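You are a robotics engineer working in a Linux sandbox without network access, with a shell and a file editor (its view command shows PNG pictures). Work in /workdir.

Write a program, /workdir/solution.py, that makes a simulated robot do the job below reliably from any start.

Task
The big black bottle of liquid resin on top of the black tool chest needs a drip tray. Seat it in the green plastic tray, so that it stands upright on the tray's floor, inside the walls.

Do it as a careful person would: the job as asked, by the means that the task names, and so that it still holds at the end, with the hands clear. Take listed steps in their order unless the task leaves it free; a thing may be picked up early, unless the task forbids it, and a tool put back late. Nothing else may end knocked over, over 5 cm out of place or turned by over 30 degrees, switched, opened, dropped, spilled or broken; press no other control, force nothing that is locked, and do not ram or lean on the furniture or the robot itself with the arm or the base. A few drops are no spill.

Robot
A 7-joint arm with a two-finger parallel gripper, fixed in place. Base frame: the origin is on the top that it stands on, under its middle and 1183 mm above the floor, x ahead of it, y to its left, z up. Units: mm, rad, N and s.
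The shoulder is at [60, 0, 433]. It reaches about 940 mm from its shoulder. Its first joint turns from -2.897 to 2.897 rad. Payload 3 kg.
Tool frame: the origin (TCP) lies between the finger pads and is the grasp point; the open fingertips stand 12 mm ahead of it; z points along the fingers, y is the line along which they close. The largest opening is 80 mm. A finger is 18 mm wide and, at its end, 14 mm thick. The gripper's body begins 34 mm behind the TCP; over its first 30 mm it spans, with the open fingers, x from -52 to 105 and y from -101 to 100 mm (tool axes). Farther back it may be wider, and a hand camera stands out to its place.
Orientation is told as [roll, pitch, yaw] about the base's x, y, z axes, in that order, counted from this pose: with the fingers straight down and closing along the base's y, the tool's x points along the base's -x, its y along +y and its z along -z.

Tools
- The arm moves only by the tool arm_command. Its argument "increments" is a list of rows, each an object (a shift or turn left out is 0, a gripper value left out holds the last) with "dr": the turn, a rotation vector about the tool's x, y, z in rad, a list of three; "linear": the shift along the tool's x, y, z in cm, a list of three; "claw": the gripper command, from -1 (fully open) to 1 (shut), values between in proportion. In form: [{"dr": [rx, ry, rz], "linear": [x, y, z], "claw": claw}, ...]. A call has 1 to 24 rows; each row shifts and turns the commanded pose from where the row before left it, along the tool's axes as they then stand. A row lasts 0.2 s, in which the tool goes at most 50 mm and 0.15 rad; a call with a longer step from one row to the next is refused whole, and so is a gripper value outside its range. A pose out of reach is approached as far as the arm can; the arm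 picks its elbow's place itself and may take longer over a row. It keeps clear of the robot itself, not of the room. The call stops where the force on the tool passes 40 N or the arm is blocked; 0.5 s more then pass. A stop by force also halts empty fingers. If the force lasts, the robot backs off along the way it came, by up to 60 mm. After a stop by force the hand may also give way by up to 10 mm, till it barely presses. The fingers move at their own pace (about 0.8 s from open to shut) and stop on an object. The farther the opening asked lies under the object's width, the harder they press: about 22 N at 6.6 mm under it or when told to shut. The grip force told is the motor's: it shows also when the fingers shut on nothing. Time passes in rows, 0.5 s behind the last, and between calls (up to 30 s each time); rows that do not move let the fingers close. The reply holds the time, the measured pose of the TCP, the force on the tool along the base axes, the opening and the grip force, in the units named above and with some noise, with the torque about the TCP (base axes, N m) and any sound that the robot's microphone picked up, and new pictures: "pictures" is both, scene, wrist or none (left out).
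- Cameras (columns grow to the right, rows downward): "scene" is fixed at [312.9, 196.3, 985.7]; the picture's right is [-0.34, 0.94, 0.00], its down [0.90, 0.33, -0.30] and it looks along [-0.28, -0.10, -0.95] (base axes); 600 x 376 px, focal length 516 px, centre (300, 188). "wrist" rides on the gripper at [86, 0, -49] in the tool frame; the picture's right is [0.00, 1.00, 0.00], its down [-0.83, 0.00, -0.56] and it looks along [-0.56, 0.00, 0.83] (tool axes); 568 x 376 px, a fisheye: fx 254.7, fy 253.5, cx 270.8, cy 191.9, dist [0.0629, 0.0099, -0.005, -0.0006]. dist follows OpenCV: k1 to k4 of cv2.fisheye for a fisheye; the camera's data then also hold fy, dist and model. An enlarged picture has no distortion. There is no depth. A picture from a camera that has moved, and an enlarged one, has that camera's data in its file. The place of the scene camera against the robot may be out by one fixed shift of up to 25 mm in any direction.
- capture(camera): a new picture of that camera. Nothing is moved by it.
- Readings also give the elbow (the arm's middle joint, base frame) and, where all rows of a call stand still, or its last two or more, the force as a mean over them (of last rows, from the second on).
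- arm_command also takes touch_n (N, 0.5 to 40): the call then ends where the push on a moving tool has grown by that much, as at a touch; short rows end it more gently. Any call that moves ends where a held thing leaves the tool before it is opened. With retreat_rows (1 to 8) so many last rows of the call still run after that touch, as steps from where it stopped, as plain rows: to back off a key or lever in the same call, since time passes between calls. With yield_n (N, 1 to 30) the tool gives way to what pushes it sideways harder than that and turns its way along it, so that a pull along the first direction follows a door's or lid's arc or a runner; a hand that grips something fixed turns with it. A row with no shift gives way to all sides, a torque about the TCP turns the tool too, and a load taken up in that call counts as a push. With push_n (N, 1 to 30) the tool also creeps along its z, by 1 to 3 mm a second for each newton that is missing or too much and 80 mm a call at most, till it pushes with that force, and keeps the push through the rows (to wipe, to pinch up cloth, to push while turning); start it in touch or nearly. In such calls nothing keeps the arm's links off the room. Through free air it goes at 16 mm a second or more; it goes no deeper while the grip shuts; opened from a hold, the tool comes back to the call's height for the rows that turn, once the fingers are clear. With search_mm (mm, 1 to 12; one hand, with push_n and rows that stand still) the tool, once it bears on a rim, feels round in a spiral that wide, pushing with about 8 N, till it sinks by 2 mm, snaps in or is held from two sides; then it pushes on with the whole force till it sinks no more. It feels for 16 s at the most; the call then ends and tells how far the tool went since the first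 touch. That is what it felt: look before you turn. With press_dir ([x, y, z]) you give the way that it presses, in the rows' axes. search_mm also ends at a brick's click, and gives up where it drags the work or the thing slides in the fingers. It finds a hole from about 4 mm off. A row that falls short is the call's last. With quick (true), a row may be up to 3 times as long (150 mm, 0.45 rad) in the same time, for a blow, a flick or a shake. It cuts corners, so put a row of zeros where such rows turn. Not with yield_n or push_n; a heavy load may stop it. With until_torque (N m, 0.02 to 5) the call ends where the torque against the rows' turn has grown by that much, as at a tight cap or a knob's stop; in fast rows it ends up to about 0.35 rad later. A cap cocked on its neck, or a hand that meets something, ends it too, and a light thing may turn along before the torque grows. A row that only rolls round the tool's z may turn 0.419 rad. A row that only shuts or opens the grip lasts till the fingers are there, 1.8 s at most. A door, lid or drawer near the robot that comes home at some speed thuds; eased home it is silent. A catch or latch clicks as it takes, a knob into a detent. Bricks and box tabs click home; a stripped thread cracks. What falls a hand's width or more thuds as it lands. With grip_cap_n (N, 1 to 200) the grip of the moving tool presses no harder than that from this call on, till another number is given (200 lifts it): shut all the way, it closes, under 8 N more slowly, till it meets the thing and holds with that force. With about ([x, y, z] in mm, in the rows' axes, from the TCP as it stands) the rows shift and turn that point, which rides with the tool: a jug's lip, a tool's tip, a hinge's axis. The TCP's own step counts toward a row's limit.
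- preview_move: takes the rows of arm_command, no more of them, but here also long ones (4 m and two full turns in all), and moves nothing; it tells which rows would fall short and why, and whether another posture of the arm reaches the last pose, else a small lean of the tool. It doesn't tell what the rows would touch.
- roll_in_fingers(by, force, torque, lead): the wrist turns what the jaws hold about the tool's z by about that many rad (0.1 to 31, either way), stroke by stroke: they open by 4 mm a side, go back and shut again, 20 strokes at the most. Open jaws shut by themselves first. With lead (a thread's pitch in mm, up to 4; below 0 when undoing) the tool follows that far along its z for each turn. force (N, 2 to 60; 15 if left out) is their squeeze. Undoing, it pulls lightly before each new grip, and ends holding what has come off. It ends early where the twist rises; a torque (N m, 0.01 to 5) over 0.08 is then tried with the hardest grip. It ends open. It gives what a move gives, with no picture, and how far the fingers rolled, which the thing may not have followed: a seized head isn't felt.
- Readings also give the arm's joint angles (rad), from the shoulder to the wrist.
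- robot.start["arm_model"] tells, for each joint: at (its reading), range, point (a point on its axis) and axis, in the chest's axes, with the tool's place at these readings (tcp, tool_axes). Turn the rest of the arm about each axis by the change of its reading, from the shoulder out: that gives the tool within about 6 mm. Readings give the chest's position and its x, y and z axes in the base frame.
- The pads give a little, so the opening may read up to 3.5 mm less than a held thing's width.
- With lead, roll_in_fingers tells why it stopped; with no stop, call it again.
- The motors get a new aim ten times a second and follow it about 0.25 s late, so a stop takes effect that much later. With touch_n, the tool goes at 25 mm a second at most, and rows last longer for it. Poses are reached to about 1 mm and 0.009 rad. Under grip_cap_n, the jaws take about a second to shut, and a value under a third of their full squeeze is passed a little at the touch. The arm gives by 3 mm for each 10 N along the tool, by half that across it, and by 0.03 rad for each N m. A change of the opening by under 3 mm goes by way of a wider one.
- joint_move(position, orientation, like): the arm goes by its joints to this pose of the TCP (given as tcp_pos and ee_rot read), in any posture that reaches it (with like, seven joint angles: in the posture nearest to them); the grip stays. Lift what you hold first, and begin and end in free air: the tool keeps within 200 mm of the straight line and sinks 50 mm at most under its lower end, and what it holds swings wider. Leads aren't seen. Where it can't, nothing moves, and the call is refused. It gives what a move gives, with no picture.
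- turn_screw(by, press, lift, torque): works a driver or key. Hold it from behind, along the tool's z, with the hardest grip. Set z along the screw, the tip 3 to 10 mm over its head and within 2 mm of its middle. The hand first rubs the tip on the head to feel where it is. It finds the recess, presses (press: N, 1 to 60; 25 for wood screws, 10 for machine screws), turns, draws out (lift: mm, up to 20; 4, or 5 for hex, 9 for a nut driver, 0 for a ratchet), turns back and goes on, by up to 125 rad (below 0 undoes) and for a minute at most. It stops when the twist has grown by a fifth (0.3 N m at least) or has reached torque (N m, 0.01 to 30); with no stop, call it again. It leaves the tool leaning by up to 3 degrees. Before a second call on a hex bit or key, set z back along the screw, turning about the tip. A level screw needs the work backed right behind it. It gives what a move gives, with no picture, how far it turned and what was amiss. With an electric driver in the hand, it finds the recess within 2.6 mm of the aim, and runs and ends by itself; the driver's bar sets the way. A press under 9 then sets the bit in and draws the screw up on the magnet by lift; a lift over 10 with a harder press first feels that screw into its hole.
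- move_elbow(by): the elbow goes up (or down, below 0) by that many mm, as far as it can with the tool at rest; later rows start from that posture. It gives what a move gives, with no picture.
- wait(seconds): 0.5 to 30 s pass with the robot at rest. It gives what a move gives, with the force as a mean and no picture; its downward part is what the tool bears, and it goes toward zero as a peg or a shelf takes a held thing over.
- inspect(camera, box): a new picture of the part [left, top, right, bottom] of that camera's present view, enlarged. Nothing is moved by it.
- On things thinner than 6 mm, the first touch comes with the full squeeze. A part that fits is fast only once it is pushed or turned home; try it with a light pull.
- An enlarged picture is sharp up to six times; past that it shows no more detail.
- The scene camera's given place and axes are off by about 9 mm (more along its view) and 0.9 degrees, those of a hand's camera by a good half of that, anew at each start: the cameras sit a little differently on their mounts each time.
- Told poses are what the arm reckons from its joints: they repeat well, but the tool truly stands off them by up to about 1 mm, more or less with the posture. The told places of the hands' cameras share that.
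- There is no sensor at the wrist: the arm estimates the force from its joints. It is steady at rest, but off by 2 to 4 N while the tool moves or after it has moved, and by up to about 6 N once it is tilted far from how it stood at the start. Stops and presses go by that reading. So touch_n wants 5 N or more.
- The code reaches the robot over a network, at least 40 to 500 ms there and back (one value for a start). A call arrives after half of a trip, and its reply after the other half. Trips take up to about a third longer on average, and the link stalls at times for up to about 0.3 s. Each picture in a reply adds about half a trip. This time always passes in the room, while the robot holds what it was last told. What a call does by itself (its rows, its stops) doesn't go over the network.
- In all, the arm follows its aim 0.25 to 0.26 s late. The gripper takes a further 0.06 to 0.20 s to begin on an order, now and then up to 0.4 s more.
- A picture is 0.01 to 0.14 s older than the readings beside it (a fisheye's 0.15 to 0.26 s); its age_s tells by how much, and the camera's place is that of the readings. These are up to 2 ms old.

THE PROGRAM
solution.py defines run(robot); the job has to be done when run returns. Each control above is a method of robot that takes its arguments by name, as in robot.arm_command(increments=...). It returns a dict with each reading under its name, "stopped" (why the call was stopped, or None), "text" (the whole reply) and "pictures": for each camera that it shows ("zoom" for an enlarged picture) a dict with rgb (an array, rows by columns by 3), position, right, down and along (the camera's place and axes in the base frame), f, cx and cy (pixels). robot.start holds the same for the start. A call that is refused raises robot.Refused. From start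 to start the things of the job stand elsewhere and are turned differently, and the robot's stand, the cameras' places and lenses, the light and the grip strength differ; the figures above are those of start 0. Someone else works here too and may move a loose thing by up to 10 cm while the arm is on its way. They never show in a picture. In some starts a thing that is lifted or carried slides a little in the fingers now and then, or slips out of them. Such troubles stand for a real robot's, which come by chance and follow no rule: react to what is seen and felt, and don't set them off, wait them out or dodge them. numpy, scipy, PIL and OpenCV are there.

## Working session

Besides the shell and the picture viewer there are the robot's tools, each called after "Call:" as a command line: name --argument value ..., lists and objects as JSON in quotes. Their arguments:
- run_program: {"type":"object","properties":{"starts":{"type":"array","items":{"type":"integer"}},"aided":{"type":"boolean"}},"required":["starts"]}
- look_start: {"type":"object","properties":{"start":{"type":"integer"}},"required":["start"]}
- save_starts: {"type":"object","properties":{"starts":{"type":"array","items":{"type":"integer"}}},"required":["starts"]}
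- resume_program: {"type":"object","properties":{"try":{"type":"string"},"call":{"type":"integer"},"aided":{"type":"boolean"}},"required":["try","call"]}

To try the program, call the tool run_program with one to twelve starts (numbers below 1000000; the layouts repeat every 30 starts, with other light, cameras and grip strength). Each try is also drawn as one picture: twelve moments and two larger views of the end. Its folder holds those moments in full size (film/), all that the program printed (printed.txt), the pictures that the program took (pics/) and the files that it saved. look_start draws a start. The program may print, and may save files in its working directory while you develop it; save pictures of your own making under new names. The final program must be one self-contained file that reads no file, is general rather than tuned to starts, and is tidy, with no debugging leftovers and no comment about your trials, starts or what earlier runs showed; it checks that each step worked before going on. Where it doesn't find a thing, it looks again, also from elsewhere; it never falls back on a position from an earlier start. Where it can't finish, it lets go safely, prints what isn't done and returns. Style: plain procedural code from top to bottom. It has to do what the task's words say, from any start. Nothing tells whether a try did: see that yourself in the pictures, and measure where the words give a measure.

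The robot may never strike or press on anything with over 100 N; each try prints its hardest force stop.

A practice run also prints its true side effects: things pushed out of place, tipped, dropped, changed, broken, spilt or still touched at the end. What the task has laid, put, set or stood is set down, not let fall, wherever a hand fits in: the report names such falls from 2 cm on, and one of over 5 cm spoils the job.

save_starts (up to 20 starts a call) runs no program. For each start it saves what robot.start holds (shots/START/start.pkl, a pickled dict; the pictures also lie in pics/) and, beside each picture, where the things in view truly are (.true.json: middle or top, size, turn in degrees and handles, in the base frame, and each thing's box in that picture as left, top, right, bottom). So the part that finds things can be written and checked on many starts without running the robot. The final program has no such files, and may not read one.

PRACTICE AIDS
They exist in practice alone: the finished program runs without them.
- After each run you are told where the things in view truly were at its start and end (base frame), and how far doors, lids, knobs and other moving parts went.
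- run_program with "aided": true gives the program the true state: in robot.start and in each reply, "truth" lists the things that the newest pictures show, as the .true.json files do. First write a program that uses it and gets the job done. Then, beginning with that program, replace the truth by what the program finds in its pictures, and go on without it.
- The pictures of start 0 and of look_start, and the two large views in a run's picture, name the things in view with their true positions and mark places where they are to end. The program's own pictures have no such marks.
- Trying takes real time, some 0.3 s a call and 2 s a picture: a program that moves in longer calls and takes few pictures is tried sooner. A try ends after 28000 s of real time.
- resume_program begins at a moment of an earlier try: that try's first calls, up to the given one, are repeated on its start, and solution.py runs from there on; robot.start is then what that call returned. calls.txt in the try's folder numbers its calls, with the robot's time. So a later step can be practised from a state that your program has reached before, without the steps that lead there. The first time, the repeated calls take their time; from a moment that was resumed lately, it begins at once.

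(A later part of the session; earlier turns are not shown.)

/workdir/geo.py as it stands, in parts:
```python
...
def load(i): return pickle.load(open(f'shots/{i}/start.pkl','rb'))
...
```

View /tmp/o.png

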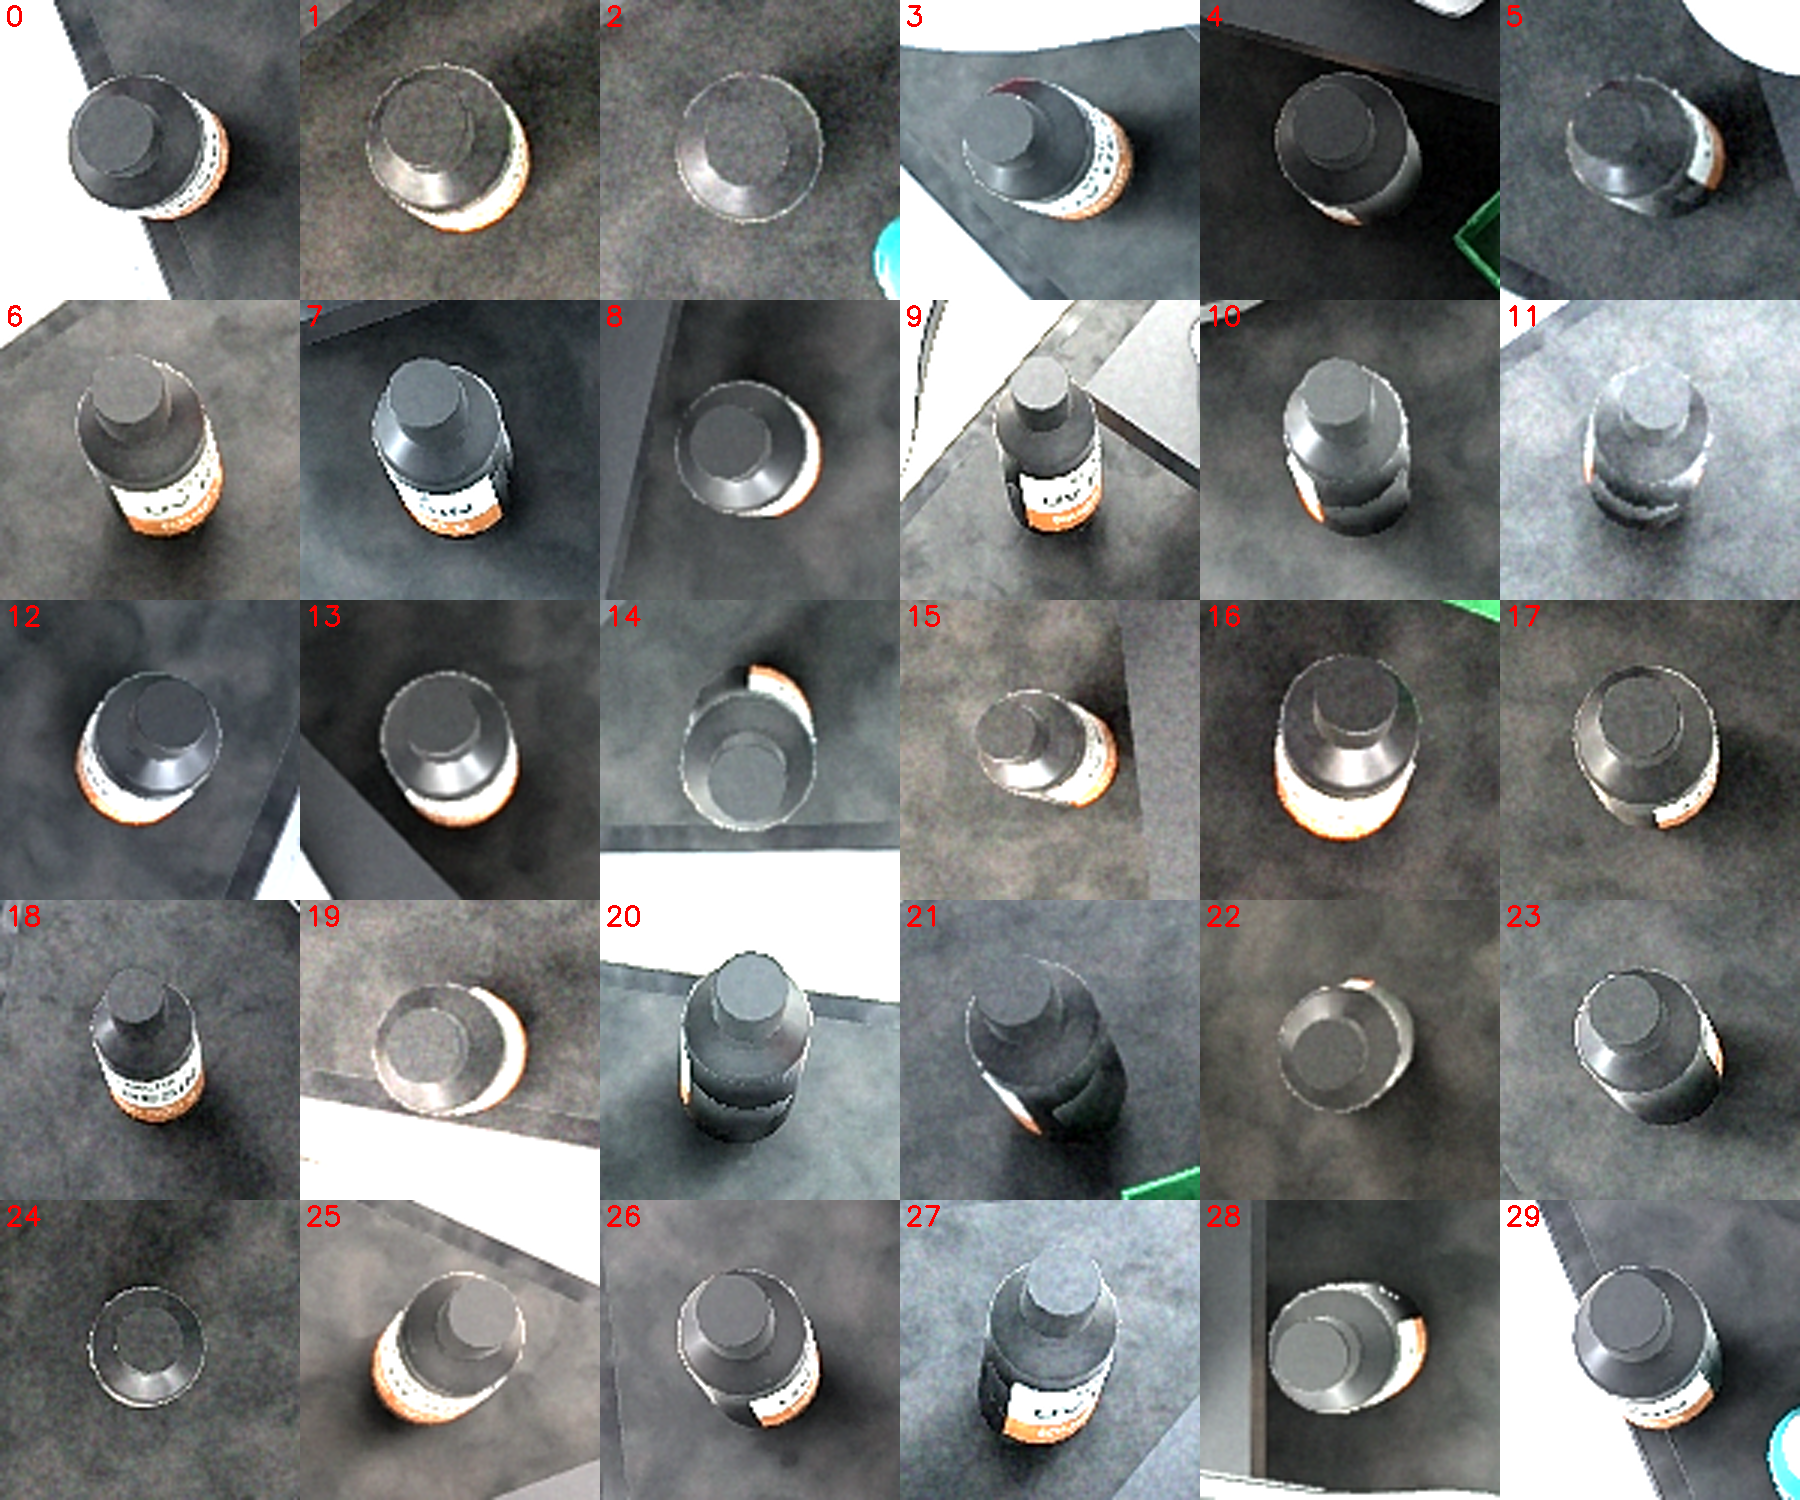

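```bash
cd /workdir; cat > kin.py <<'E'
import numpy as np
from scipy.spatial.transform import Rotation
DOWN=np.diag([-1.,1.,-1.])
def rot(axis,a):
    x,y,z=axis;K=np.array([[0,-z,y],[z,0,-x],[-y,x,0]])
    return np.eye(3)+np.sin(a)*K+(1-np.cos(a))*K@K
def read_arm(start):
    m=start['arm_model'];C=np.array(start['chest axes']).T;c=np.array(start['chest position'])
    ax=np.array(m['axis'])@C.T;ax/=np.linalg.norm(ax,axis=1)[:,None]
    return dict(at=np.array(m['at']),lo=np.array(m['range'])[:,0],hi=np.array(m['range'])[:,1],point=np.array(m['point'])@C.T+c,axis=ax,tcp=C@m['tcp']+c,R=Rotation.from_matrix(C@np.array(m['tool_axes']).T).as_matrix())
def fk(arm,q):
    R=np.eye(3);t=np.zeros(3);P=[];A=[]
    for p,a,d in zip(arm['point'],arm['axis'],q-arm['at']):
        P.append(R@p+t);A.append(R@a)
        S=rot(a,d);t=t+R@(p-S@p);R=R@S
    return R@arm['tcp']+t,R@arm['R'],np.array(P),np.array(A)
def ik(arm,p,R,q):
    q=np.array(q,float)
    for _ in range(60):
        t,T,P,A=fk(arm,q)
        e=np.r_[(p-t)/300,Rotation.from_matrix(R@T.T).as_rotvec()]
        if np.abs(e).max()<1e-3: return q
        J=np.vstack([np.cross(A,t-P).T/300,A.T])
        dq=J.T@np.linalg.solve(J@J.T+1e-3*np.eye(6),e)
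        q=np.clip(q+dq*min(1,0.4/np.abs(dq).max()),arm['lo'],arm['hi'])
def hand(heading,lean):
    # tool x points along heading; fingers lean away from heading
    return rot([0,0,1],heading+np.pi)@rot([0,1,0],-lean)@DOWN
E
cat > t.py <<'E'
from kin import *;from geo import load
np.set_printoptions(precision=2,suppress=True,linewidth=150)
arm=read_arm(load(0))
for i in (1,4,10,15):
    d=load(i);print(fk(arm,np.array(d['joint angles']))[0],d['tcp_pos'], fk(arm,np.array(d['joint angles']))[1].ravel())
    print(np.array(d['arm_model']['tool_axes']).T.ravel(), d['arm_model']['range']==load(0)['arm_model']['range'])
print(hand(0,0.5))
for r in (160,180,200,230,260,300,400,560):
  for z in (160,270):
    for lean in (0,15,30,45):
        q=ik(arm,np.array([60+r,0,z]),hand(0,np.radians(lean)),[0,-.2,0,2.6,0,.6,-3.14])
        if q is None: print(r,z,lean,None);continue
        t,T,P,A=fk(arm,q);print(r,z,lean,q,'wrist',P[5]-[60,0,0])
E
python3 t.py
```

```text
[ 43.74 527.81 310.25] [42.7, 527.2, 310.0] [-1.  0.  0.  0.  1.  0. -0.  0. -1.]
[-1.  0.  0.  0.  1.  0.  0.  0. -1.] True
[151.45   2.57 497.24] [151.2, 2.5, 497.2] [-0.77  0.02 -0.64  0.02  1.    0.01  0.64 -0.01 -0.77]
[-0.77  0.02 -0.64  0.02  1.    0.01  0.64 -0.01 -0.77] True
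[-213.88 -429.97  319.44] [-213.6, -430.2, 319.0] [-1.  0. -0.  0.  1. -0.  0. -0. -1.]
[-1. -0. -0. -0.  1. -0.  0. -0. -1.] True
[  1.44 552.28 308.31] [1.1, 552.4, 308.6] [-1.  0.  0.  0.  1. -0. -0. -0. -1.]
[-1.  0.  0.  0.  1. -0. -0. -0. -1.] True
[[ 0.88 -0.   -0.48]
 [-0.   -1.    0.  ]
 [-0.48  0.   -0.88]]
160 160 0 None
160 160 15 None
160 160 30 None
160 160 45 [ 0.    0.1  -0.    2.91  0.    0.91 -3.14] wrist [244.17   0.13 368.57]
160 270 0 None
160 270 15 None
160 270 30 None
160 270 45 [ 0.   -0.35 -0.    2.93 -0.    1.35 -3.14] wrist [244.16   0.13 478.54]
180 160 0 None
180 160 15 None
180 160 30 [ 0.   -0.04 -0.    3.04  0.    0.67 -3.14] wrist [207.33   0.13 383.24]
180 160 45 [ 0.    0.13 -0.    2.85  0.    0.94 -3.14] wrist [264.17   0.13 368.56]
180 270 0 None
180 270 15 None
180 270 30 [ 0.   -0.55 -0.    3.03 -0.    1.18 -3.14] wrist [207.22   0.13 493.27]
180 270 45 [ 0.   -0.29 -0.    2.87 -0.    1.35 -3.14] wrist [264.16   0.13 478.54]
200 160 0 None
200 160 15 None
200 160 30 [ 0.    0.   -0.    2.98  0.    0.69 -3.14] wrist [227.26   0.13 383.06]
200 160 45 [ 0.    0.16 -0.    2.79  0.    0.97 -3.14] wrist [284.17   0.14 368.56]
200 270 0 None
200 270 15 None
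200 270 30 [ 0.   -0.47 -0.    2.97 -0.    1.16 -3.14] wrist [227.19   0.13 493.26]
200 270 45 [ 0.   -0.23 -0.    2.81 -0.    1.35 -3.14] wrist [284.17   0.13 478.54]
230 160 0 None
230 160 15 None
230 160 30 [ 0.    0.06 -0.    2.89  0.    0.72 -3.14] wrist [257.17   0.13 383.47]
230 160 45 [ 0.    0.21 -0.    2.7   0.    1.01 -3.14] wrist [314.18   0.14 368.56]
230 270 0 None
230 270 15 None
230 270 30 [ 0.   -0.36 -0.    2.88 -0.    1.14 -3.14] wrist [257.16   0.13 493.24]
230 270 45 [ 0.   -0.14 -0.    2.71 -0.    1.35 -3.14] wrist [314.17   0.13 478.55]
260 160 0 None
260 160 15 [ 0.    0.01 -0.    2.97 -0.    0.42 -3.14] wrist [228.6    0.13 382.68]
260 160 30 [ 0.    0.11 -0.    2.79  0.    0.76 -3.14] wrist [287.22   0.13 383.4 ]
260 160 45 [ 0.    0.26 -0.    2.61  0.    1.06 -3.14] wrist [344.18   0.14 368.56]
260 270 0 None
260 270 15 [ 0.   -0.46  0.    2.96  0.    0.9  -3.14] wrist [228.6    0.13 492.52]
260 270 30 [ 0.   -0.26 -0.    2.79 -0.    1.14 -3.14] wrist [287.17   0.13 493.22]
260 270 45 [ 0.   -0.06 -0.    2.62 -0.    1.37 -3.14] wrist [344.17   0.13 478.55]
300 160 0 [ 0.    0.06 -0.    3.01 -0.    0.07 -3.14] wrist [211.97   0.12 366.81]
300 160 15 [ 0.    0.08 -0.    2.85  0.    0.47 -3.14] wrist [268.55   0.13 382.77]
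300 160 30 [ 0.    0.19 -0.    2.67  0.    0.81 -3.14] wrist [327.26   0.14 383.33]
300 160 45 [ 0.    0.33 -0.    2.48  0.    1.12 -3.14] wrist [384.18   0.14 368.56]
300 270 0 [ 0.   -0.46 -0.    3.03 -0.    0.58 -3.14] wrist [212.09   0.13 476.89]
300 270 15 [ 0.   -0.32 -0.    2.84 -0.    0.88 -3.14] wrist [268.63   0.13 492.71]
300 270 30 [ 0.   -0.14 -0.    2.66 -0.    1.14 -3.14] wrist [327.21   0.13 493.21]
300 270 45 [ 0.    0.04 -0.    2.49  0.    1.4  -3.14] wrist [384.18   0.13 478.55]
400 160 0 [ 0.    0.22 -0.    2.71  0.    0.22 -3.14] wrist [312.03   0.13 367.01]
400 160 15 [ 0.    0.26 -0.    2.54  0.    0.6  -3.14] wrist [368.62   0.14 382.71]
400 160 30 [ 0.    0.37 -0.    2.34  0.    0.96 -3.14] wrist [427.31   0.15 383.26]
400 160 45 [ 0.    0.52 -0.    2.13  0.    1.28 -3.14] wrist [483.92   0.14 368.5 ]
400 270 0 [ 0.   -0.14 -0.    2.72 -0.    0.56 -3.14] wrist [312.     0.13 476.91]
400 270 15 [ 0.   -0.03 -0.    2.53 -0.    0.9  -3.14] wrist [368.63   0.13 492.71]
400 270 30 [ 0.    0.12 -0.    2.33  0.    1.21 -3.14] wrist [427.31   0.13 493.21]
400 270 45 [ 0.    0.29 -0.    2.13  0.    1.51 -3.14] wrist [484.18   0.14 478.56]
560 160 0 [ 0.    0.5  -0.    2.17 -0.    0.47 -3.14] wrist [471.82   0.13 367.2 ]
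560 160 15 [ 0.    0.58 -0.    1.96  0.    0.87 -3.14] wrist [528.62   0.14 382.71]
560 160 30 [ 0.    0.72 -0.    1.69  0.    1.25 -3.14] wrist [587.3    0.14 383.24]
560 160 45 [ 0.    0.92 -0.    1.37  0.    1.64 -3.14] wrist [644.17   0.14 368.56]
560 270 0 [ 0.    0.26 -0.    2.18  0.    0.7  -3.14] wrist [472.05   0.13 477.  ]
560 270 15 [ 0.    0.38 -0.    1.95  0.    1.07 -3.14] wrist [528.59   0.14 492.7 ]
560 270 30 [ 0.    0.54 -0.    1.69  0.    1.44 -3.14] wrist [587.33   0.14 493.24]
560 270 45 [ 0.    0.74 -0.    1.38  0.    1.8  -3.14] wrist [644.18   0.14 478.56]
```

```bash
cd /workdir; cat kin.py > solution.py; cat >> solution.py <<'E'
import pickle
LOG=[]
def pose(r): return np.array(r['tcp_pos']),Rotation.from_euler('xyz',r['ee_rot']).as_matrix()@DOWN
def brief(n,r): print(n,{k:r.get(k) for k in('time','stopped','tcp_pos','ee_rot','force','moment','gripper_width','grasp_force','joint angles')})
def jm(robot,arm,r,p,head,lean):
    R=hand(head,lean);phi=np.arctan2(p[1],p[0]-60)
    q=ik(arm,p,R,[phi,0,0,2.6,0,1,np.clip(-np.pi-(head-phi),-3.6,2)])
    if q is None: print('no ik',p,head,lean);return r
    try: r=robot.joint_move(position=list(p),orientation=list(Rotation.from_matrix(R@DOWN).as_euler('xyz')),like=list(q))
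    except robot.Refused as e: print('refused',e)
    print('want',np.round(p,1),np.round(q,2));brief('jm',r);return r
def line(robot,r,pts,step=25,**kw):
    p,R=pose(r);rows=[]
    for p1,R1 in pts:
        w=Rotation.from_matrix(R.T@R1).as_rotvec();n=int(max(np.linalg.norm(p1-p)/step,np.linalg.norm(w)/0.1))+1
        for k in range(n):
            rows.append(dict(linear=list(R.T@(p1-p)/n/10),dr=list(w/n)));R=R@Rotation.from_rotvec(w/n).as_matrix()
        p=p1
    for i in range(0,len(rows),24):
        r=robot.arm_command(increments=rows[i:i+24],**kw);brief('line',r)
        if r['stopped']:break
    print('want',np.round(p,1));return r
def snap(robot,r,n,zoom=False):
    c=robot.capture(camera='wrist');LOG.append((n,r,c))
    if zoom: LOG.append((n+'z',r,robot.inspect(camera='wrist',box=[130,60,410,340])))
def run(robot):
    r=robot.start;arm=read_arm(r);print(r['truth'])
    T=r['truth'];T={x['name']:x for x in (T if isinstance(T,list) else T['things'])}
    b=np.array(T['resin bottle']['centre']);t=np.array(T['parts bin']['centre'])
    pb=np.arctan2(b[1],b[0]-60);pt=np.arctan2(t[1],t[0]-60)
    ub=np.array([np.cos(pb),np.sin(pb),0]);ut=np.array([np.cos(pt),np.sin(pt),0]);b[2]=t[2]=0;Z=np.array([0,0,1.])
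    bx=T['resin bottle']['box']
    z=robot.inspect(camera='scene',box=[bx[0]-30,bx[1]-10,bx[2]+30,bx[3]+10]);LOG.append(('sz',r,z));print(z['text'],z.keys())
    r=jm(robot,arm,r,t+Z*260+ut*0,pt,0);snap(robot,r,'t0',True);print(LOG[-2][2]['text'],LOG[-2][2].keys())
    r=jm(robot,arm,r,t+Z*230+ut*0,pt-1.5,0);snap(robot,r,'t1')
    r=jm(robot,arm,r,t+Z*230+ut*0,pt-3,0);snap(robot,r,'t2')
    r=jm(robot,arm,r,b+Z*280+ub*130,pb,.25);snap(robot,r,'b0',True)
    L=np.radians(40);R=hand(pb,L);g=b+Z*160
    r=jm(robot,arm,r,g-R[:,2]*90,pb,L);snap(robot,r,'b1',True)
    r=line(robot,r,[(g,R)],15);snap(robot,r,'g',True)
    r=robot.arm_command(increments=[dict(claw=1),{},{}]);brief('close',r);snap(robot,r,'c')
    r=line(robot,r,[(g+Z*15,R)],5);r=robot.wait(seconds=.5);brief('w',r)
    r=line(robot,r,[(g+Z*115,R)],20);r=robot.wait(seconds=.5);brief('w',r);snap(robot,r,'l')
    R2=hand(pt,L)
    r=line(robot,r,[(t+Z*275,R2)],20);r=robot.wait(seconds=.5);brief('w',r);snap(robot,r,'o')
    r=line(robot,r,[(t+Z*185,R2)],15)
    r=line(robot,r,[(t+Z*155,R2)],2,touch_n=6);print(r['text']);r=robot.wait(seconds=.5);brief('w',r);snap(robot,r,'d')
    r=robot.arm_command(increments=[dict(claw=-1),{},{}]);brief('open',r)
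    r=line(robot,r,[(pose(r)[0]-R2[:,2]*60+Z*60,R2)],20);snap(robot,r,'e')
    pickle.dump(LOG,open('log.pkl','wb'))
E
```

```text
(no output)
```

Call:
run_program --starts '[8]' --aided true

```text
start 8: the program crashed; ended at 0 s after 0 calls; force stops 0; side effects: none; picture: runs/004_start8/film.png
truly, at the start (base frame, mm): resin bottle middle [206.0, 70.0, 88.0], turned 130.0 degrees; parts bin middle [370.0, 402.0, 38.0], turned -132.0 degrees; acrylic paint bottle middle [465.0, 137.0, 75.0], turned 64.0 degrees
truly, at the end (base frame, mm): resin bottle middle [206.0, 70.0, 88.0], turned 130.0 degrees; parts bin middle [370.0, 402.0, 38.0], turned -132.0 degrees; acrylic paint bottle middle [465.0, 137.0, 75.0], turned 64.0 degrees
[{'name': 'resin bottle', 'centre': [206.0, 70.0, 88.0], 'size': [72.0, 72.0, 175.0], 'yaw': 130.0, 'tilt': 0, 'foot_top_z': [0.0, 175.0]}, {'name': 'parts bin', 'centre': [370.0, 402.0, 38.0], 'size': [100.0, 160.0, 75.0], 'yaw': -132.0, 'tilt': 0, 'foot_top_z': [0.0, 75.0]}, {'name': 'acrylic paint bottle', 'centre': [465.0, 137.0, 75.0], 'size': [52.0, 52.0, 150.0], 'yaw': 64.0, 'tilt': 0, 'foot_top_z': [0.0, 150.0]}]
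Traceback (most recent call last):
  File "solution.py", line 60, in run
    bx=T['resin bottle']['box']
       ~~~~~~~~~~~~~~~~~^^^^^^^
KeyError: 'box'
```

```bash
cd /workdir; python3 - <<'E'
s=open('solution.py').read()
s=s.replace("    bx=T['resin bottle']['box']\n","    c=r['pictures']['scene'];d=b+Z*90-c['position'];u=int(c['f']*(d@c['right'])/(d@c['along'])+c['cx']);v=int(c['f']*(d@c['down'])/(d@c['along'])+c['cy']);bx=[u-25,v-25,u+25,v+25]\n")
open('solution.py','w').write(s)
E
```

```text
(no output)
```

Call:
run_program --starts '[8]' --aided true

```text
start 8: the program ran to its end; ended at 58 s after 34 calls; force stops 0; side effects: none; picture: runs/005_start8/film.png
truly, at the start (base frame, mm): resin bottle middle [206.0, 70.0, 88.0], turned 130.0 degrees; parts bin middle [370.0, 402.0, 38.0], turned -132.0 degrees; acrylic paint bottle middle [465.0, 137.0, 75.0], turned 64.0 degrees
truly, at the end (base frame, mm): resin bottle middle [346.0, 223.0, 36.0], turned 127.0 degrees; parts bin middle [370.0, 402.0, 38.0], turned -132.0 degrees; acrylic paint bottle middle [465.0, 137.0, 75.0], turned 64.0 degrees
truly, parts that move: tool chest sixth drawer slides from 0 (shut) to 360 (open) mm: 0 at the start, 0 to 0 on the way, 0 at the end
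opped': 'stopped in row 10: the held thing left the tool; the commanded pose is now the measured one', 'tcp_pos': [278.6, 214.8, 276.6], 'ee_rot': [0.003, -0.693, -2.489], 'force': [-1.3, 0.3, 1.2], 'moment': [-0.05, 0.14, -0.02], 'gripper_width': 0.0, 'grasp_force': 16.0, 'joint angles': [0.627, -0.023, 0.117, 2.525, 0.058, 1.332, -3.087]}
want [370. 402. 275.]
w {'time': 42.1, 'stopped': None, 'tcp_pos': [278.6, 214.4, 276.7], 'ee_rot': [0.003, -0.693, -2.489], 'force': [-2.1, 0.6, 0.7], 'moment': [-0.1, 0.11, 0.01], 'gripper_width': 0.0, 'grasp_force': 15.6, 'joint angles': [0.627, -0.024, 0.117, 2.527, 0.058, 1.33, -3.087]}
line {'time': 46.8, 'stopped': None, 'tcp_pos': [369.5, 402.4, 184.7], 'ee_rot': [0.002, -0.703, -2.236], 'force': [-2.3, -0.3, 0.3], 'moment': [-0.02, -0.09, 0.12], 'gripper_width': 0.0, 'grasp_force': 16.1, 'joint angles': [0.764, 0.665, 0.168, 1.761, -0.087, 1.429, -3.07]}
want [370. 402. 185.]
line {'time': 50.7, 'stopped': None, 'tcp_pos': [369.9, 402.7, 155.2], 'ee_rot': [-0.007, -0.697, -2.22], 'force': [-0.4, -0.8, 1.6], 'moment': [0.04, 0.09, 0.13], 'gripper_width': 0.0, 'grasp_force': 16.2, 'joint angles': [0.761, 0.721, 0.171, 1.754, -0.101, 1.375, -3.074]}
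want [370. 402. 155.]
time: 50.7
tcp_pos: [369.9, 402.7, 155.2]
ee_rot: [-0.007, -0.697, -2.22]
force: [-0.4, -0.8, 1.6]
moment: [0.04, 0.09, 0.13]
gripper_width: 0.0
grasp_force: 16.2
joint angles: [0.761, 0.721, 0.171, 1.754, -0.101, 1.375, -3.074]
elbow: [244.9, 196.0, 617.1]
joints allow a turn about the tool's z of: [5.76, -1.047]
chest position: [-0.1, -0.0, 433.1]
chest axes: [[1.0, 0.0, 0.0], [0.0, 1.0, 0.0], [0.0, 0.0, 1.0]]
w {'time': 52.1, 'stopped': None, 'tcp_pos': [369.9, 402.7, 155.4], 'ee_rot': [-0.007, -0.695, -2.222], 'force': [-0.6, -0.5, 1.9], 'moment': [0.02, 0.07, 0.12], 'gripper_width': 0.0, 'grasp_force': 15.9, 'joint angles': [0.761, 0.719, 0.171, 1.754, -0.101, 1.375, -3.074]}
open {'time': 55.0, 'stopped': None, 'tcp_pos': [369.9, 402.7, 155.3], 'ee_rot': [-0.007, -0.695, -2.222], 'force': [-0.8, -0.3, 0.7], 'moment': [-0.05, 0.11, 0.13], 'gripper_width': 79.7, 'grasp_force': 0.1, 'joint angles': [0.761, 0.719, 0.171, 1.754, -0.101, 1.375, -3.074]}
line {'time': 57.1, 'stopped': None, 'tcp_pos': [392.8, 434.2, 261.2], 'ee_rot': [0.009, -0.693, -2.231], 'force': [-1.6, -1.8, 0.2], 'moment': [0.0, 0.09, 0.05], 'gripper_width': 79.7, 'grasp_force': 0.0, 'joint angles': [0.752, 0.644, 0.204, 1.573, -0.099, 1.63, -3.065]}
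want [393.5 433.2 261.3]
```

```bash
cd /workdir; cat runs/005_start8/printed.txt | cut -c1-420 | head -90; cat runs/005_start8/calls.txt | cut -c1-150; ls runs/005_start8 runs/005_start8/*/
```

```text
[{'name': 'resin bottle', 'centre': [206.0, 70.0, 88.0], 'size': [72.0, 72.0, 175.0], 'yaw': 130.0, 'tilt': 0, 'foot_top_z': [0.0, 175.0]}, {'name': 'parts bin', 'centre': [370.0, 402.0, 38.0], 'size': [100.0, 160.0, 75.0], 'yaw': -132.0, 'tilt': 0, 'foot_top_z': [0.0, 75.0]}, {'name': 'acrylic paint bottle', 'centre': [465.0, 137.0, 75.0], 'size': [52.0, 52.0, 150.0], 'yaw': 64.0, 'tilt': 0, 'foot_top_z': [0.0, 150.
5.37 times; it has an f, cx and cy of its own dict_keys(['stopped', 'text', '5.37 times; it has an f, cx and cy of its own', 'truth', 'pictures'])
want [370. 402. 260.] [ 0.91  0.16  0.    2.37  0.    0.62 -3.14]
jm {'time': 7.2, 'stopped': None, 'tcp_pos': [370.3, 401.8, 260.2], 'ee_rot': [-0.002, 0.0, -2.231], 'force': [-2.1, 1.1, -0.5], 'moment': [-0.27, -0.18, 0.06], 'gripper_width': 80.1, 'grasp_force': 0.1, 'joint angles': [0.897, 0.155, 0.016, 2.37, 0.0, 0.618, -3.14]}
taken dict_keys(['stopped', 'text', 'taken', 'truth', 'pictures'])
want [370. 402. 230.] [ 0.91  0.22 -0.    2.37  0.    0.54 -1.64]
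jm {'time': 11.5, 'stopped': None, 'tcp_pos': [370.0, 402.2, 229.8], 'ee_rot': [0.004, -0.001, 2.555], 'force': [0.6, 0.5, -0.4], 'moment': [-0.14, 0.09, 0.01], 'gripper_width': 80.1, 'grasp_force': 0.0, 'joint angles': [0.916, 0.225, -0.003, 2.372, 0.005, 0.548, -1.646]}
want [370. 402. 230.] [ 0.91  0.22 -0.    2.37  0.    0.54 -0.14]
jm {'time': 15.2, 'stopped': None, 'tcp_pos': [370.3, 401.8, 229.9], 'ee_rot': [0.002, -0.003, 1.052], 'force': [-2.5, -0.3, 0.2], 'moment': [-0.02, -0.23, -0.05], 'gripper_width': 80.1, 'grasp_force': 0.1, 'joint angles': [0.935, 0.223, -0.021, 2.377, 0.012, 0.539, -0.15]}
want [323.2 126.2 280. ] [ 0.45 -0.38  0.    2.87  0.    0.9  -3.14]
jm {'time': 21.0, 'stopped': None, 'tcp_pos': [323.2, 126.4, 279.8], 'ee_rot': [-0.002, -0.251, -2.698], 'force': [-0.4, 1.5, -1.1], 'moment': [-0.16, 0.12, 0.01], 'gripper_width': 80.1, 'grasp_force': 0.0, 'joint angles': [0.464, -0.38, -0.019, 2.869, -0.007, 0.904, -3.133]}
want [258.2  95.  228.9] [ 0.45 -0.11  0.    2.81  0.    1.14 -3.14]
jm {'time': 23.7, 'stopped': None, 'tcp_pos': [257.8, 94.8, 228.7], 'ee_rot': [0.005, -0.698, -2.696], 'force': [-0.1, -1.5, -0.6], 'moment': [0.1, 0.32, -0.04], 'gripper_width': 80.1, 'grasp_force': 0.0, 'joint angles': [0.469, -0.112, -0.021, 2.813, -0.005, 1.136, -3.136]}
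line {'time': 27.1, 'stopped': None, 'tcp_pos': [206.3, 70.6, 160.3], 'ee_rot': [-0.007, -0.7, -2.69], 'force': [-1.6, 0.4, -0.3], 'moment': [-0.07, 0.18, 0.13], 'gripper_width': 80.1, 'grasp_force': 0.0, 'joint angles': [0.466, 0.044, -0.019, 2.967, 0.007, 0.831, -3.15]}
want [206.  70. 160.]
close {'time': 30.2, 'stopped': None, 'tcp_pos': [206.4, 70.5, 160.3], 'ee_rot': [-0.007, -0.698, -2.689], 'force': [-0.7, -1.5, 1.7], 'moment': [0.05, 0.08, 0.0], 'gripper_width': 39.3, 'grasp_force': 20.9, 'joint angles': [0.466, 0.044, -0.019, 2.967, 0.005, 0.831, -3.15]}
line {'time': 32.4, 'stopped': None, 'tcp_pos': [205.8, 69.8, 174.9], 'ee_rot': [0.006, -0.7, -2.697], 'force': [-2.3, -0.6, -7.5], 'moment': [-0.1, 0.18, -0.14], 'gripper_width': 39.3, 'grasp_force': 21.0, 'joint angles': [0.466, -0.028, -0.017, 2.978, -0.003, 0.892, -3.136]}
want [206.  70. 175.]
w {'time': 33.7, 'stopped': None, 'tcp_pos': [205.9, 69.9, 174.8], 'ee_rot': [0.004, -0.7, -2.697], 'force': [-1.9, -0.4, -7.0], 'moment': [-0.1, 0.17, -0.12], 'gripper_width': 39.3, 'grasp_force': 21.2, 'joint angles': [0.466, -0.026, -0.017, 2.978, -0.003, 0.89, -3.136]}
line {'time': 35.9, 'stopped': None, 'tcp_pos': [205.1, 69.6, 275.8], 'ee_rot': [0.004, -0.7, -2.697], 'force': [-1.2, -2.0, -7.0], 'moment': [0.14, 0.29, -0.15], 'gripper_width': 39.3, 'grasp_force': 21.4, 'joint angles': [0.466, -0.457, -0.019, 2.971, -0.009, 1.328, -3.131]}
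want [206.  70. 275.]
w {'time': 37.2, 'stopped': None, 'tcp_pos': [205.5, 69.9, 275.2], 'ee_rot': [0.004, -0.7, -2.697], 'force': [-1.0, -1.2, -6.0], 'moment': [0.08, 0.26, -0.1], 'gripper_width': 39.3, 'grasp_force': 21.0, 'joint angles': [0.466, -0.454, -0.019, 2.971, -0.009, 1.325, -3.131]}
line {'time': 40.7, 'stopped': 'stopped in row 10: the held thing left the tool; the commanded pose is now the measured one', 'tcp_pos': [278.6, 214.8, 276.6], 'ee_rot': [0.003, -0.693, -2.489], 'force': [-1.3, 0.3, 1.2], 'moment': [-0.05, 0.14, -0.02], 'gripper_width': 0.0, 'grasp_force': 16.0, 'joint angles': [0.627, -0.023, 0.117, 2.525, 0.058, 1.332, -3.087]}
want [370. 402. 275.]
w {'time': 42.1, 'stopped': None, 'tcp_pos': [278.6, 214.4, 276.7], 'ee_rot': [0.003, -0.693, -2.489], 'force': [-2.1, 0.6, 0.7], 'moment': [-0.1, 0.11, 0.01], 'gripper_width': 0.0, 'grasp_force': 15.6, 'joint angles': [0.627, -0.024, 0.117, 2.527, 0.058, 1.33, -3.087]}
line {'time': 46.8, 'stopped': None, 'tcp_pos': [369.5, 402.4, 184.7], 'ee_rot': [0.002, -0.703, -2.236], 'force': [-2.3, -0.3, 0.3], 'moment': [-0.02, -0.09, 0.12], 'gripper_width': 0.0, 'grasp_force': 16.1, 'joint angles': [0.764, 0.665, 0.168, 1.761, -0.087, 1.429, -3.07]}
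want [370. 402. 185.]
line {'time': 50.7, 'stopped': None, 'tcp_pos': [369.9, 402.7, 155.2], 'ee_rot': [-0.007, -0.697, -2.22], 'force': [-0.4, -0.8, 1.6], 'moment': [0.04, 0.09, 0.13], 'gripper_width': 0.0, 'grasp_force': 16.2, 'joint angles': [0.761, 0.721, 0.171, 1.754, -0.101, 1.375, -3.074]}
want [370. 402. 155.]
time: 50.7
tcp_pos: [369.9, 402.7, 155.2]
ee_rot: [-0.007, -0.697, -2.22]
force: [-0.4, -0.8, 1.6]
moment: [0.04, 0.09, 0.13]
gripper_width: 0.0
grasp_force: 16.2
joint angles: [0.761, 0.721, 0.171, 1.754, -0.101, 1.375, -3.074]
elbow: [244.9, 196.0, 617.1]
joints allow a turn about the tool's z of: [5.76, -1.047]
chest position: [-0.1, -0.0, 433.1]
chest axes: [[1.0, 0.0, 0.0], [0.0, 1.0, 0.0], [0.0, 0.0, 1.0]]
w {'time': 52.1, 'stopped': None, 'tcp_pos': [369.9, 402.7, 155.4], 'ee_rot': [-0.007, -0.695, -2.222], 'force': [-0.6, -0.5, 1.9], 'moment': [0.02, 0.07, 0.12], 'gripper_width': 0.0, 'grasp_force': 15.9, 'joint angles': [0.761, 0.719, 0.171, 1.754, -0.101, 1.375, -3.074]}
open {'time': 55.0, 'stopped': None, 'tcp_pos': [369.9, 402.7, 155.3], 'ee_rot': [-0.007, -0.695, -2.222], 'force': [-0.8, -0.3, 0.7], 'moment': [-0.05, 0.11, 0.13], 'gripper_width': 79.7, 'grasp_force': 0.1, 'joint angles': [0.761, 0.719, 0.171, 1.754, -0.101, 1.375, -3.074]}
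line {'time': 57.1, 'stopped': None, 'tcp_pos': [392.8, 434.2, 261.2], 'ee_rot': [0.009, -0.693, -2.231], 'force': [-1.6, -1.8, 0.2], 'moment': [0.0, 0.09, 0.05], 'gripper_width': 79.7, 'grasp_force': 0.0, 'joint angles': [0.752, 0.644, 0.204, 1.573, -0.099, 1.63, -3.065]}
want [393.5 433.2 261.3]
1 0.2 s inspect
2 7.2 s joint_move
3 7.6 s capture
4 8.2 s inspect
5 11.5 s joint_move
6 11.9 s capture
7 15.2 s joint_move
8 15.7 s capture
9 21.0 s joint_move
10 21.4 s capture
11 22.0 s inspect
12 23.7 s joint_move
13 24.1 s capture
14 24.7 s inspect
15 27.1 s arm_command
16 27.5 s capture
17 28.1 s inspect
18 30.2 s arm_command
19 30.6 s capture
20 32.4 s arm_command
21 33.7 s wait
22 35.9 s arm_command
23 37.2 s wait
24 37.6 s capture
25 40.7 s arm_command
26 42.1 s wait
27 42.5 s capture
28 46.8 s arm_command
29 50.7 s arm_command
30 52.1 s wait
31 52.5 s capture
32 55.0 s arm_command
33 57.1 s arm_command
34 57.5 s capture
runs/005_start8:
calls.txt
film
film.png
log.pkl
pics
printed.txt
solution.py

runs/005_start8/film/:
00_0s.png
01_7s.png
02_15s.png
03_21s.png
04_27s.png
05_32s.png
06_32s.png
07_38s.png
08_47s.png
09_52s.png
10_57s.png
11_58s.png

runs/005_start8/pics/:
000_scene.json
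000_scene.png
000_wrist.json
000_wrist.png
001_zoom.json
001_zoom.png
004_wrist.json
004_wrist.png
005_zoom.json
005_zoom.png
007_wrist.json
007_wrist.png
010_wrist.json
010_wrist.png
013_wrist.json
013_wrist.png
014_zoom.json
014_zoom.png
016_wrist.json
016_wrist.png
017_zoom.json
017_zoom.png
020_wrist.json
020_wrist.png
021_zoom.json
021_zoom.png
023_wrist.json
023_wrist.png
029_wrist.json
029_wrist.png
033_wrist.json
033_wrist.png
039_wrist.json
039_wrist.png
042_wrist.json
042_wrist.png
```

View /workdir/runs/005_start8/film.png

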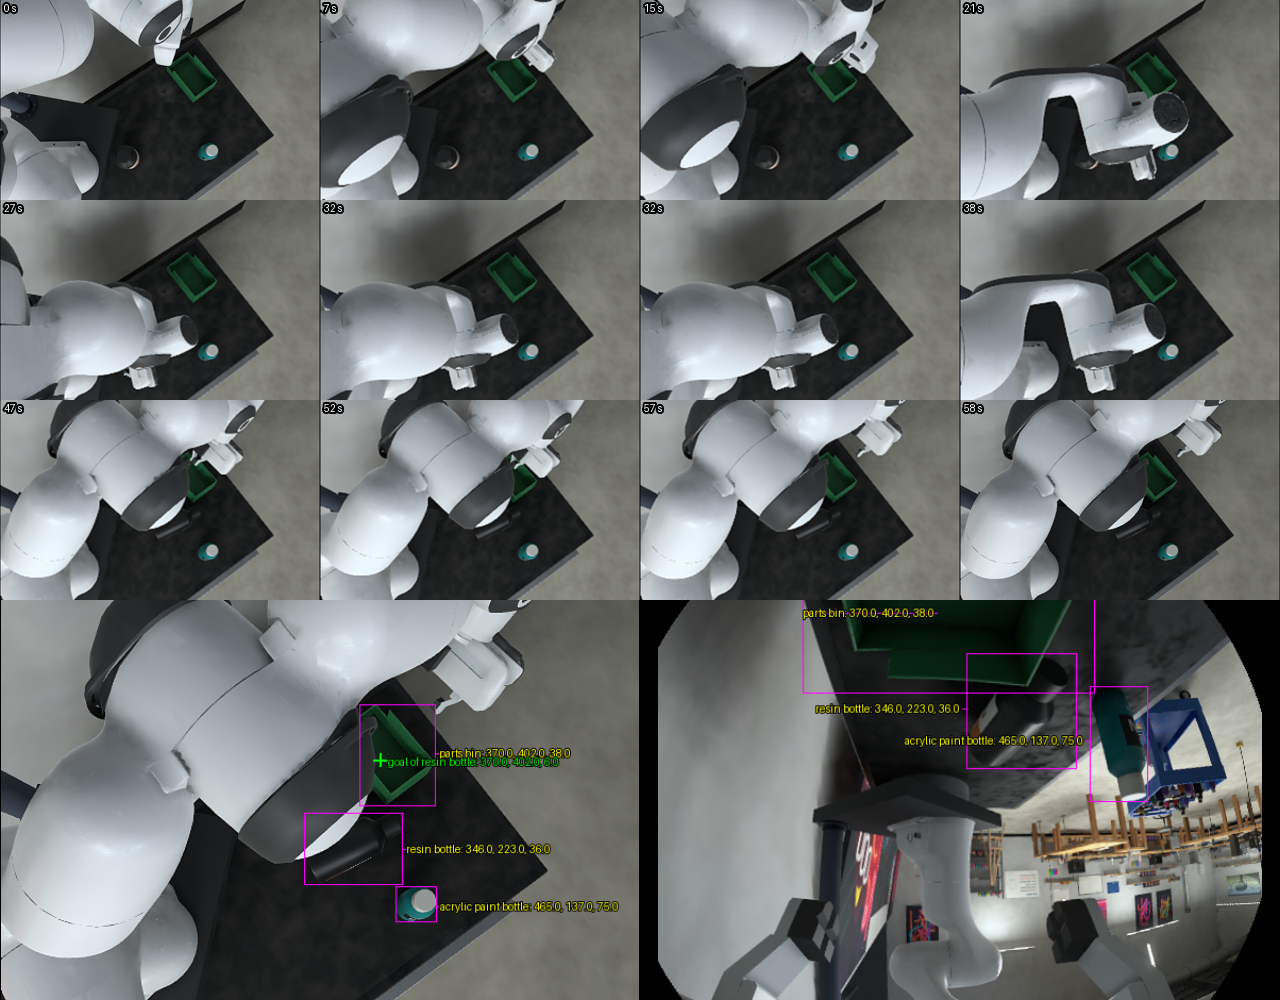

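```bash
cd /workdir; cat > sheet.py <<'E'
import sys,glob,cv2,numpy as np
d=sys.argv[1];pat=sys.argv[2] if len(sys.argv)>2 else '*';a=int(sys.argv[3]) if len(sys.argv)>3 else 0;n=int(sys.argv[4]) if len(sys.argv)>4 else 12
L=[]
for f in sorted(glob.glob(f'{d}/pics/{pat}.png'))[a:a+n]:
    im=cv2.imread(f);sh=im.shape;s=min(568/sh[1],376/sh[0]);im=cv2.resize(im,None,fx=s,fy=s,interpolation=cv2.INTER_AREA)
    o=np.zeros((376,568,3),'u1');o[:im.shape[0],:im.shape[1]]=(255*(im/255.)**.6)
    cv2.putText(o,f.split('/')[-1]+str(sh[:2]),(5,20),0,.6,(0,0,255),2);L.append(o)
while len(L)%3:L.append(L[0]*0)
cv2.imwrite('/tmp/o.png',np.vstack([np.hstack(L[j:j+3]) for j in range(0,len(L),3)]))
E
python3 sheet.py runs/005_start8 '*' 2 15; cat runs/005_start8/pics/01[47]_zoom.json runs/005_start8/pics/001_zoom.json
```

```text
{"position": [409.0, 166.9, 305.3], "right": [0.4288, -0.9034, -0.0017], "down": [-0.5971, -0.2848, 0.75], "along": [-0.678, -0.3205, -0.6614], "f": 426.2, "cx": 285.8, "cy": 264.2, "age_s": 0.238}{"position": [345.7, 136.6, 210.8], "right": [0.4338, -0.901, 0.0019], "down": [-0.2481, -0.1175, 0.9616], "along": [-0.8662, -0.4176, -0.2745], "f": 426.2, "cx": 285.8, "cy": 264.2, "age_s": 0.248}{"position": [323.9, 46.8, 990.9], "right": [0.9806, 0.1962, 0.0], "down": [0.1897, -0.9483, -0.2543], "along": [-0.0499, 0.2493, -0.9671], "f": 2774.5, "cx": 649.1, "cy": -392.1, "age_s": 0.113}
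```

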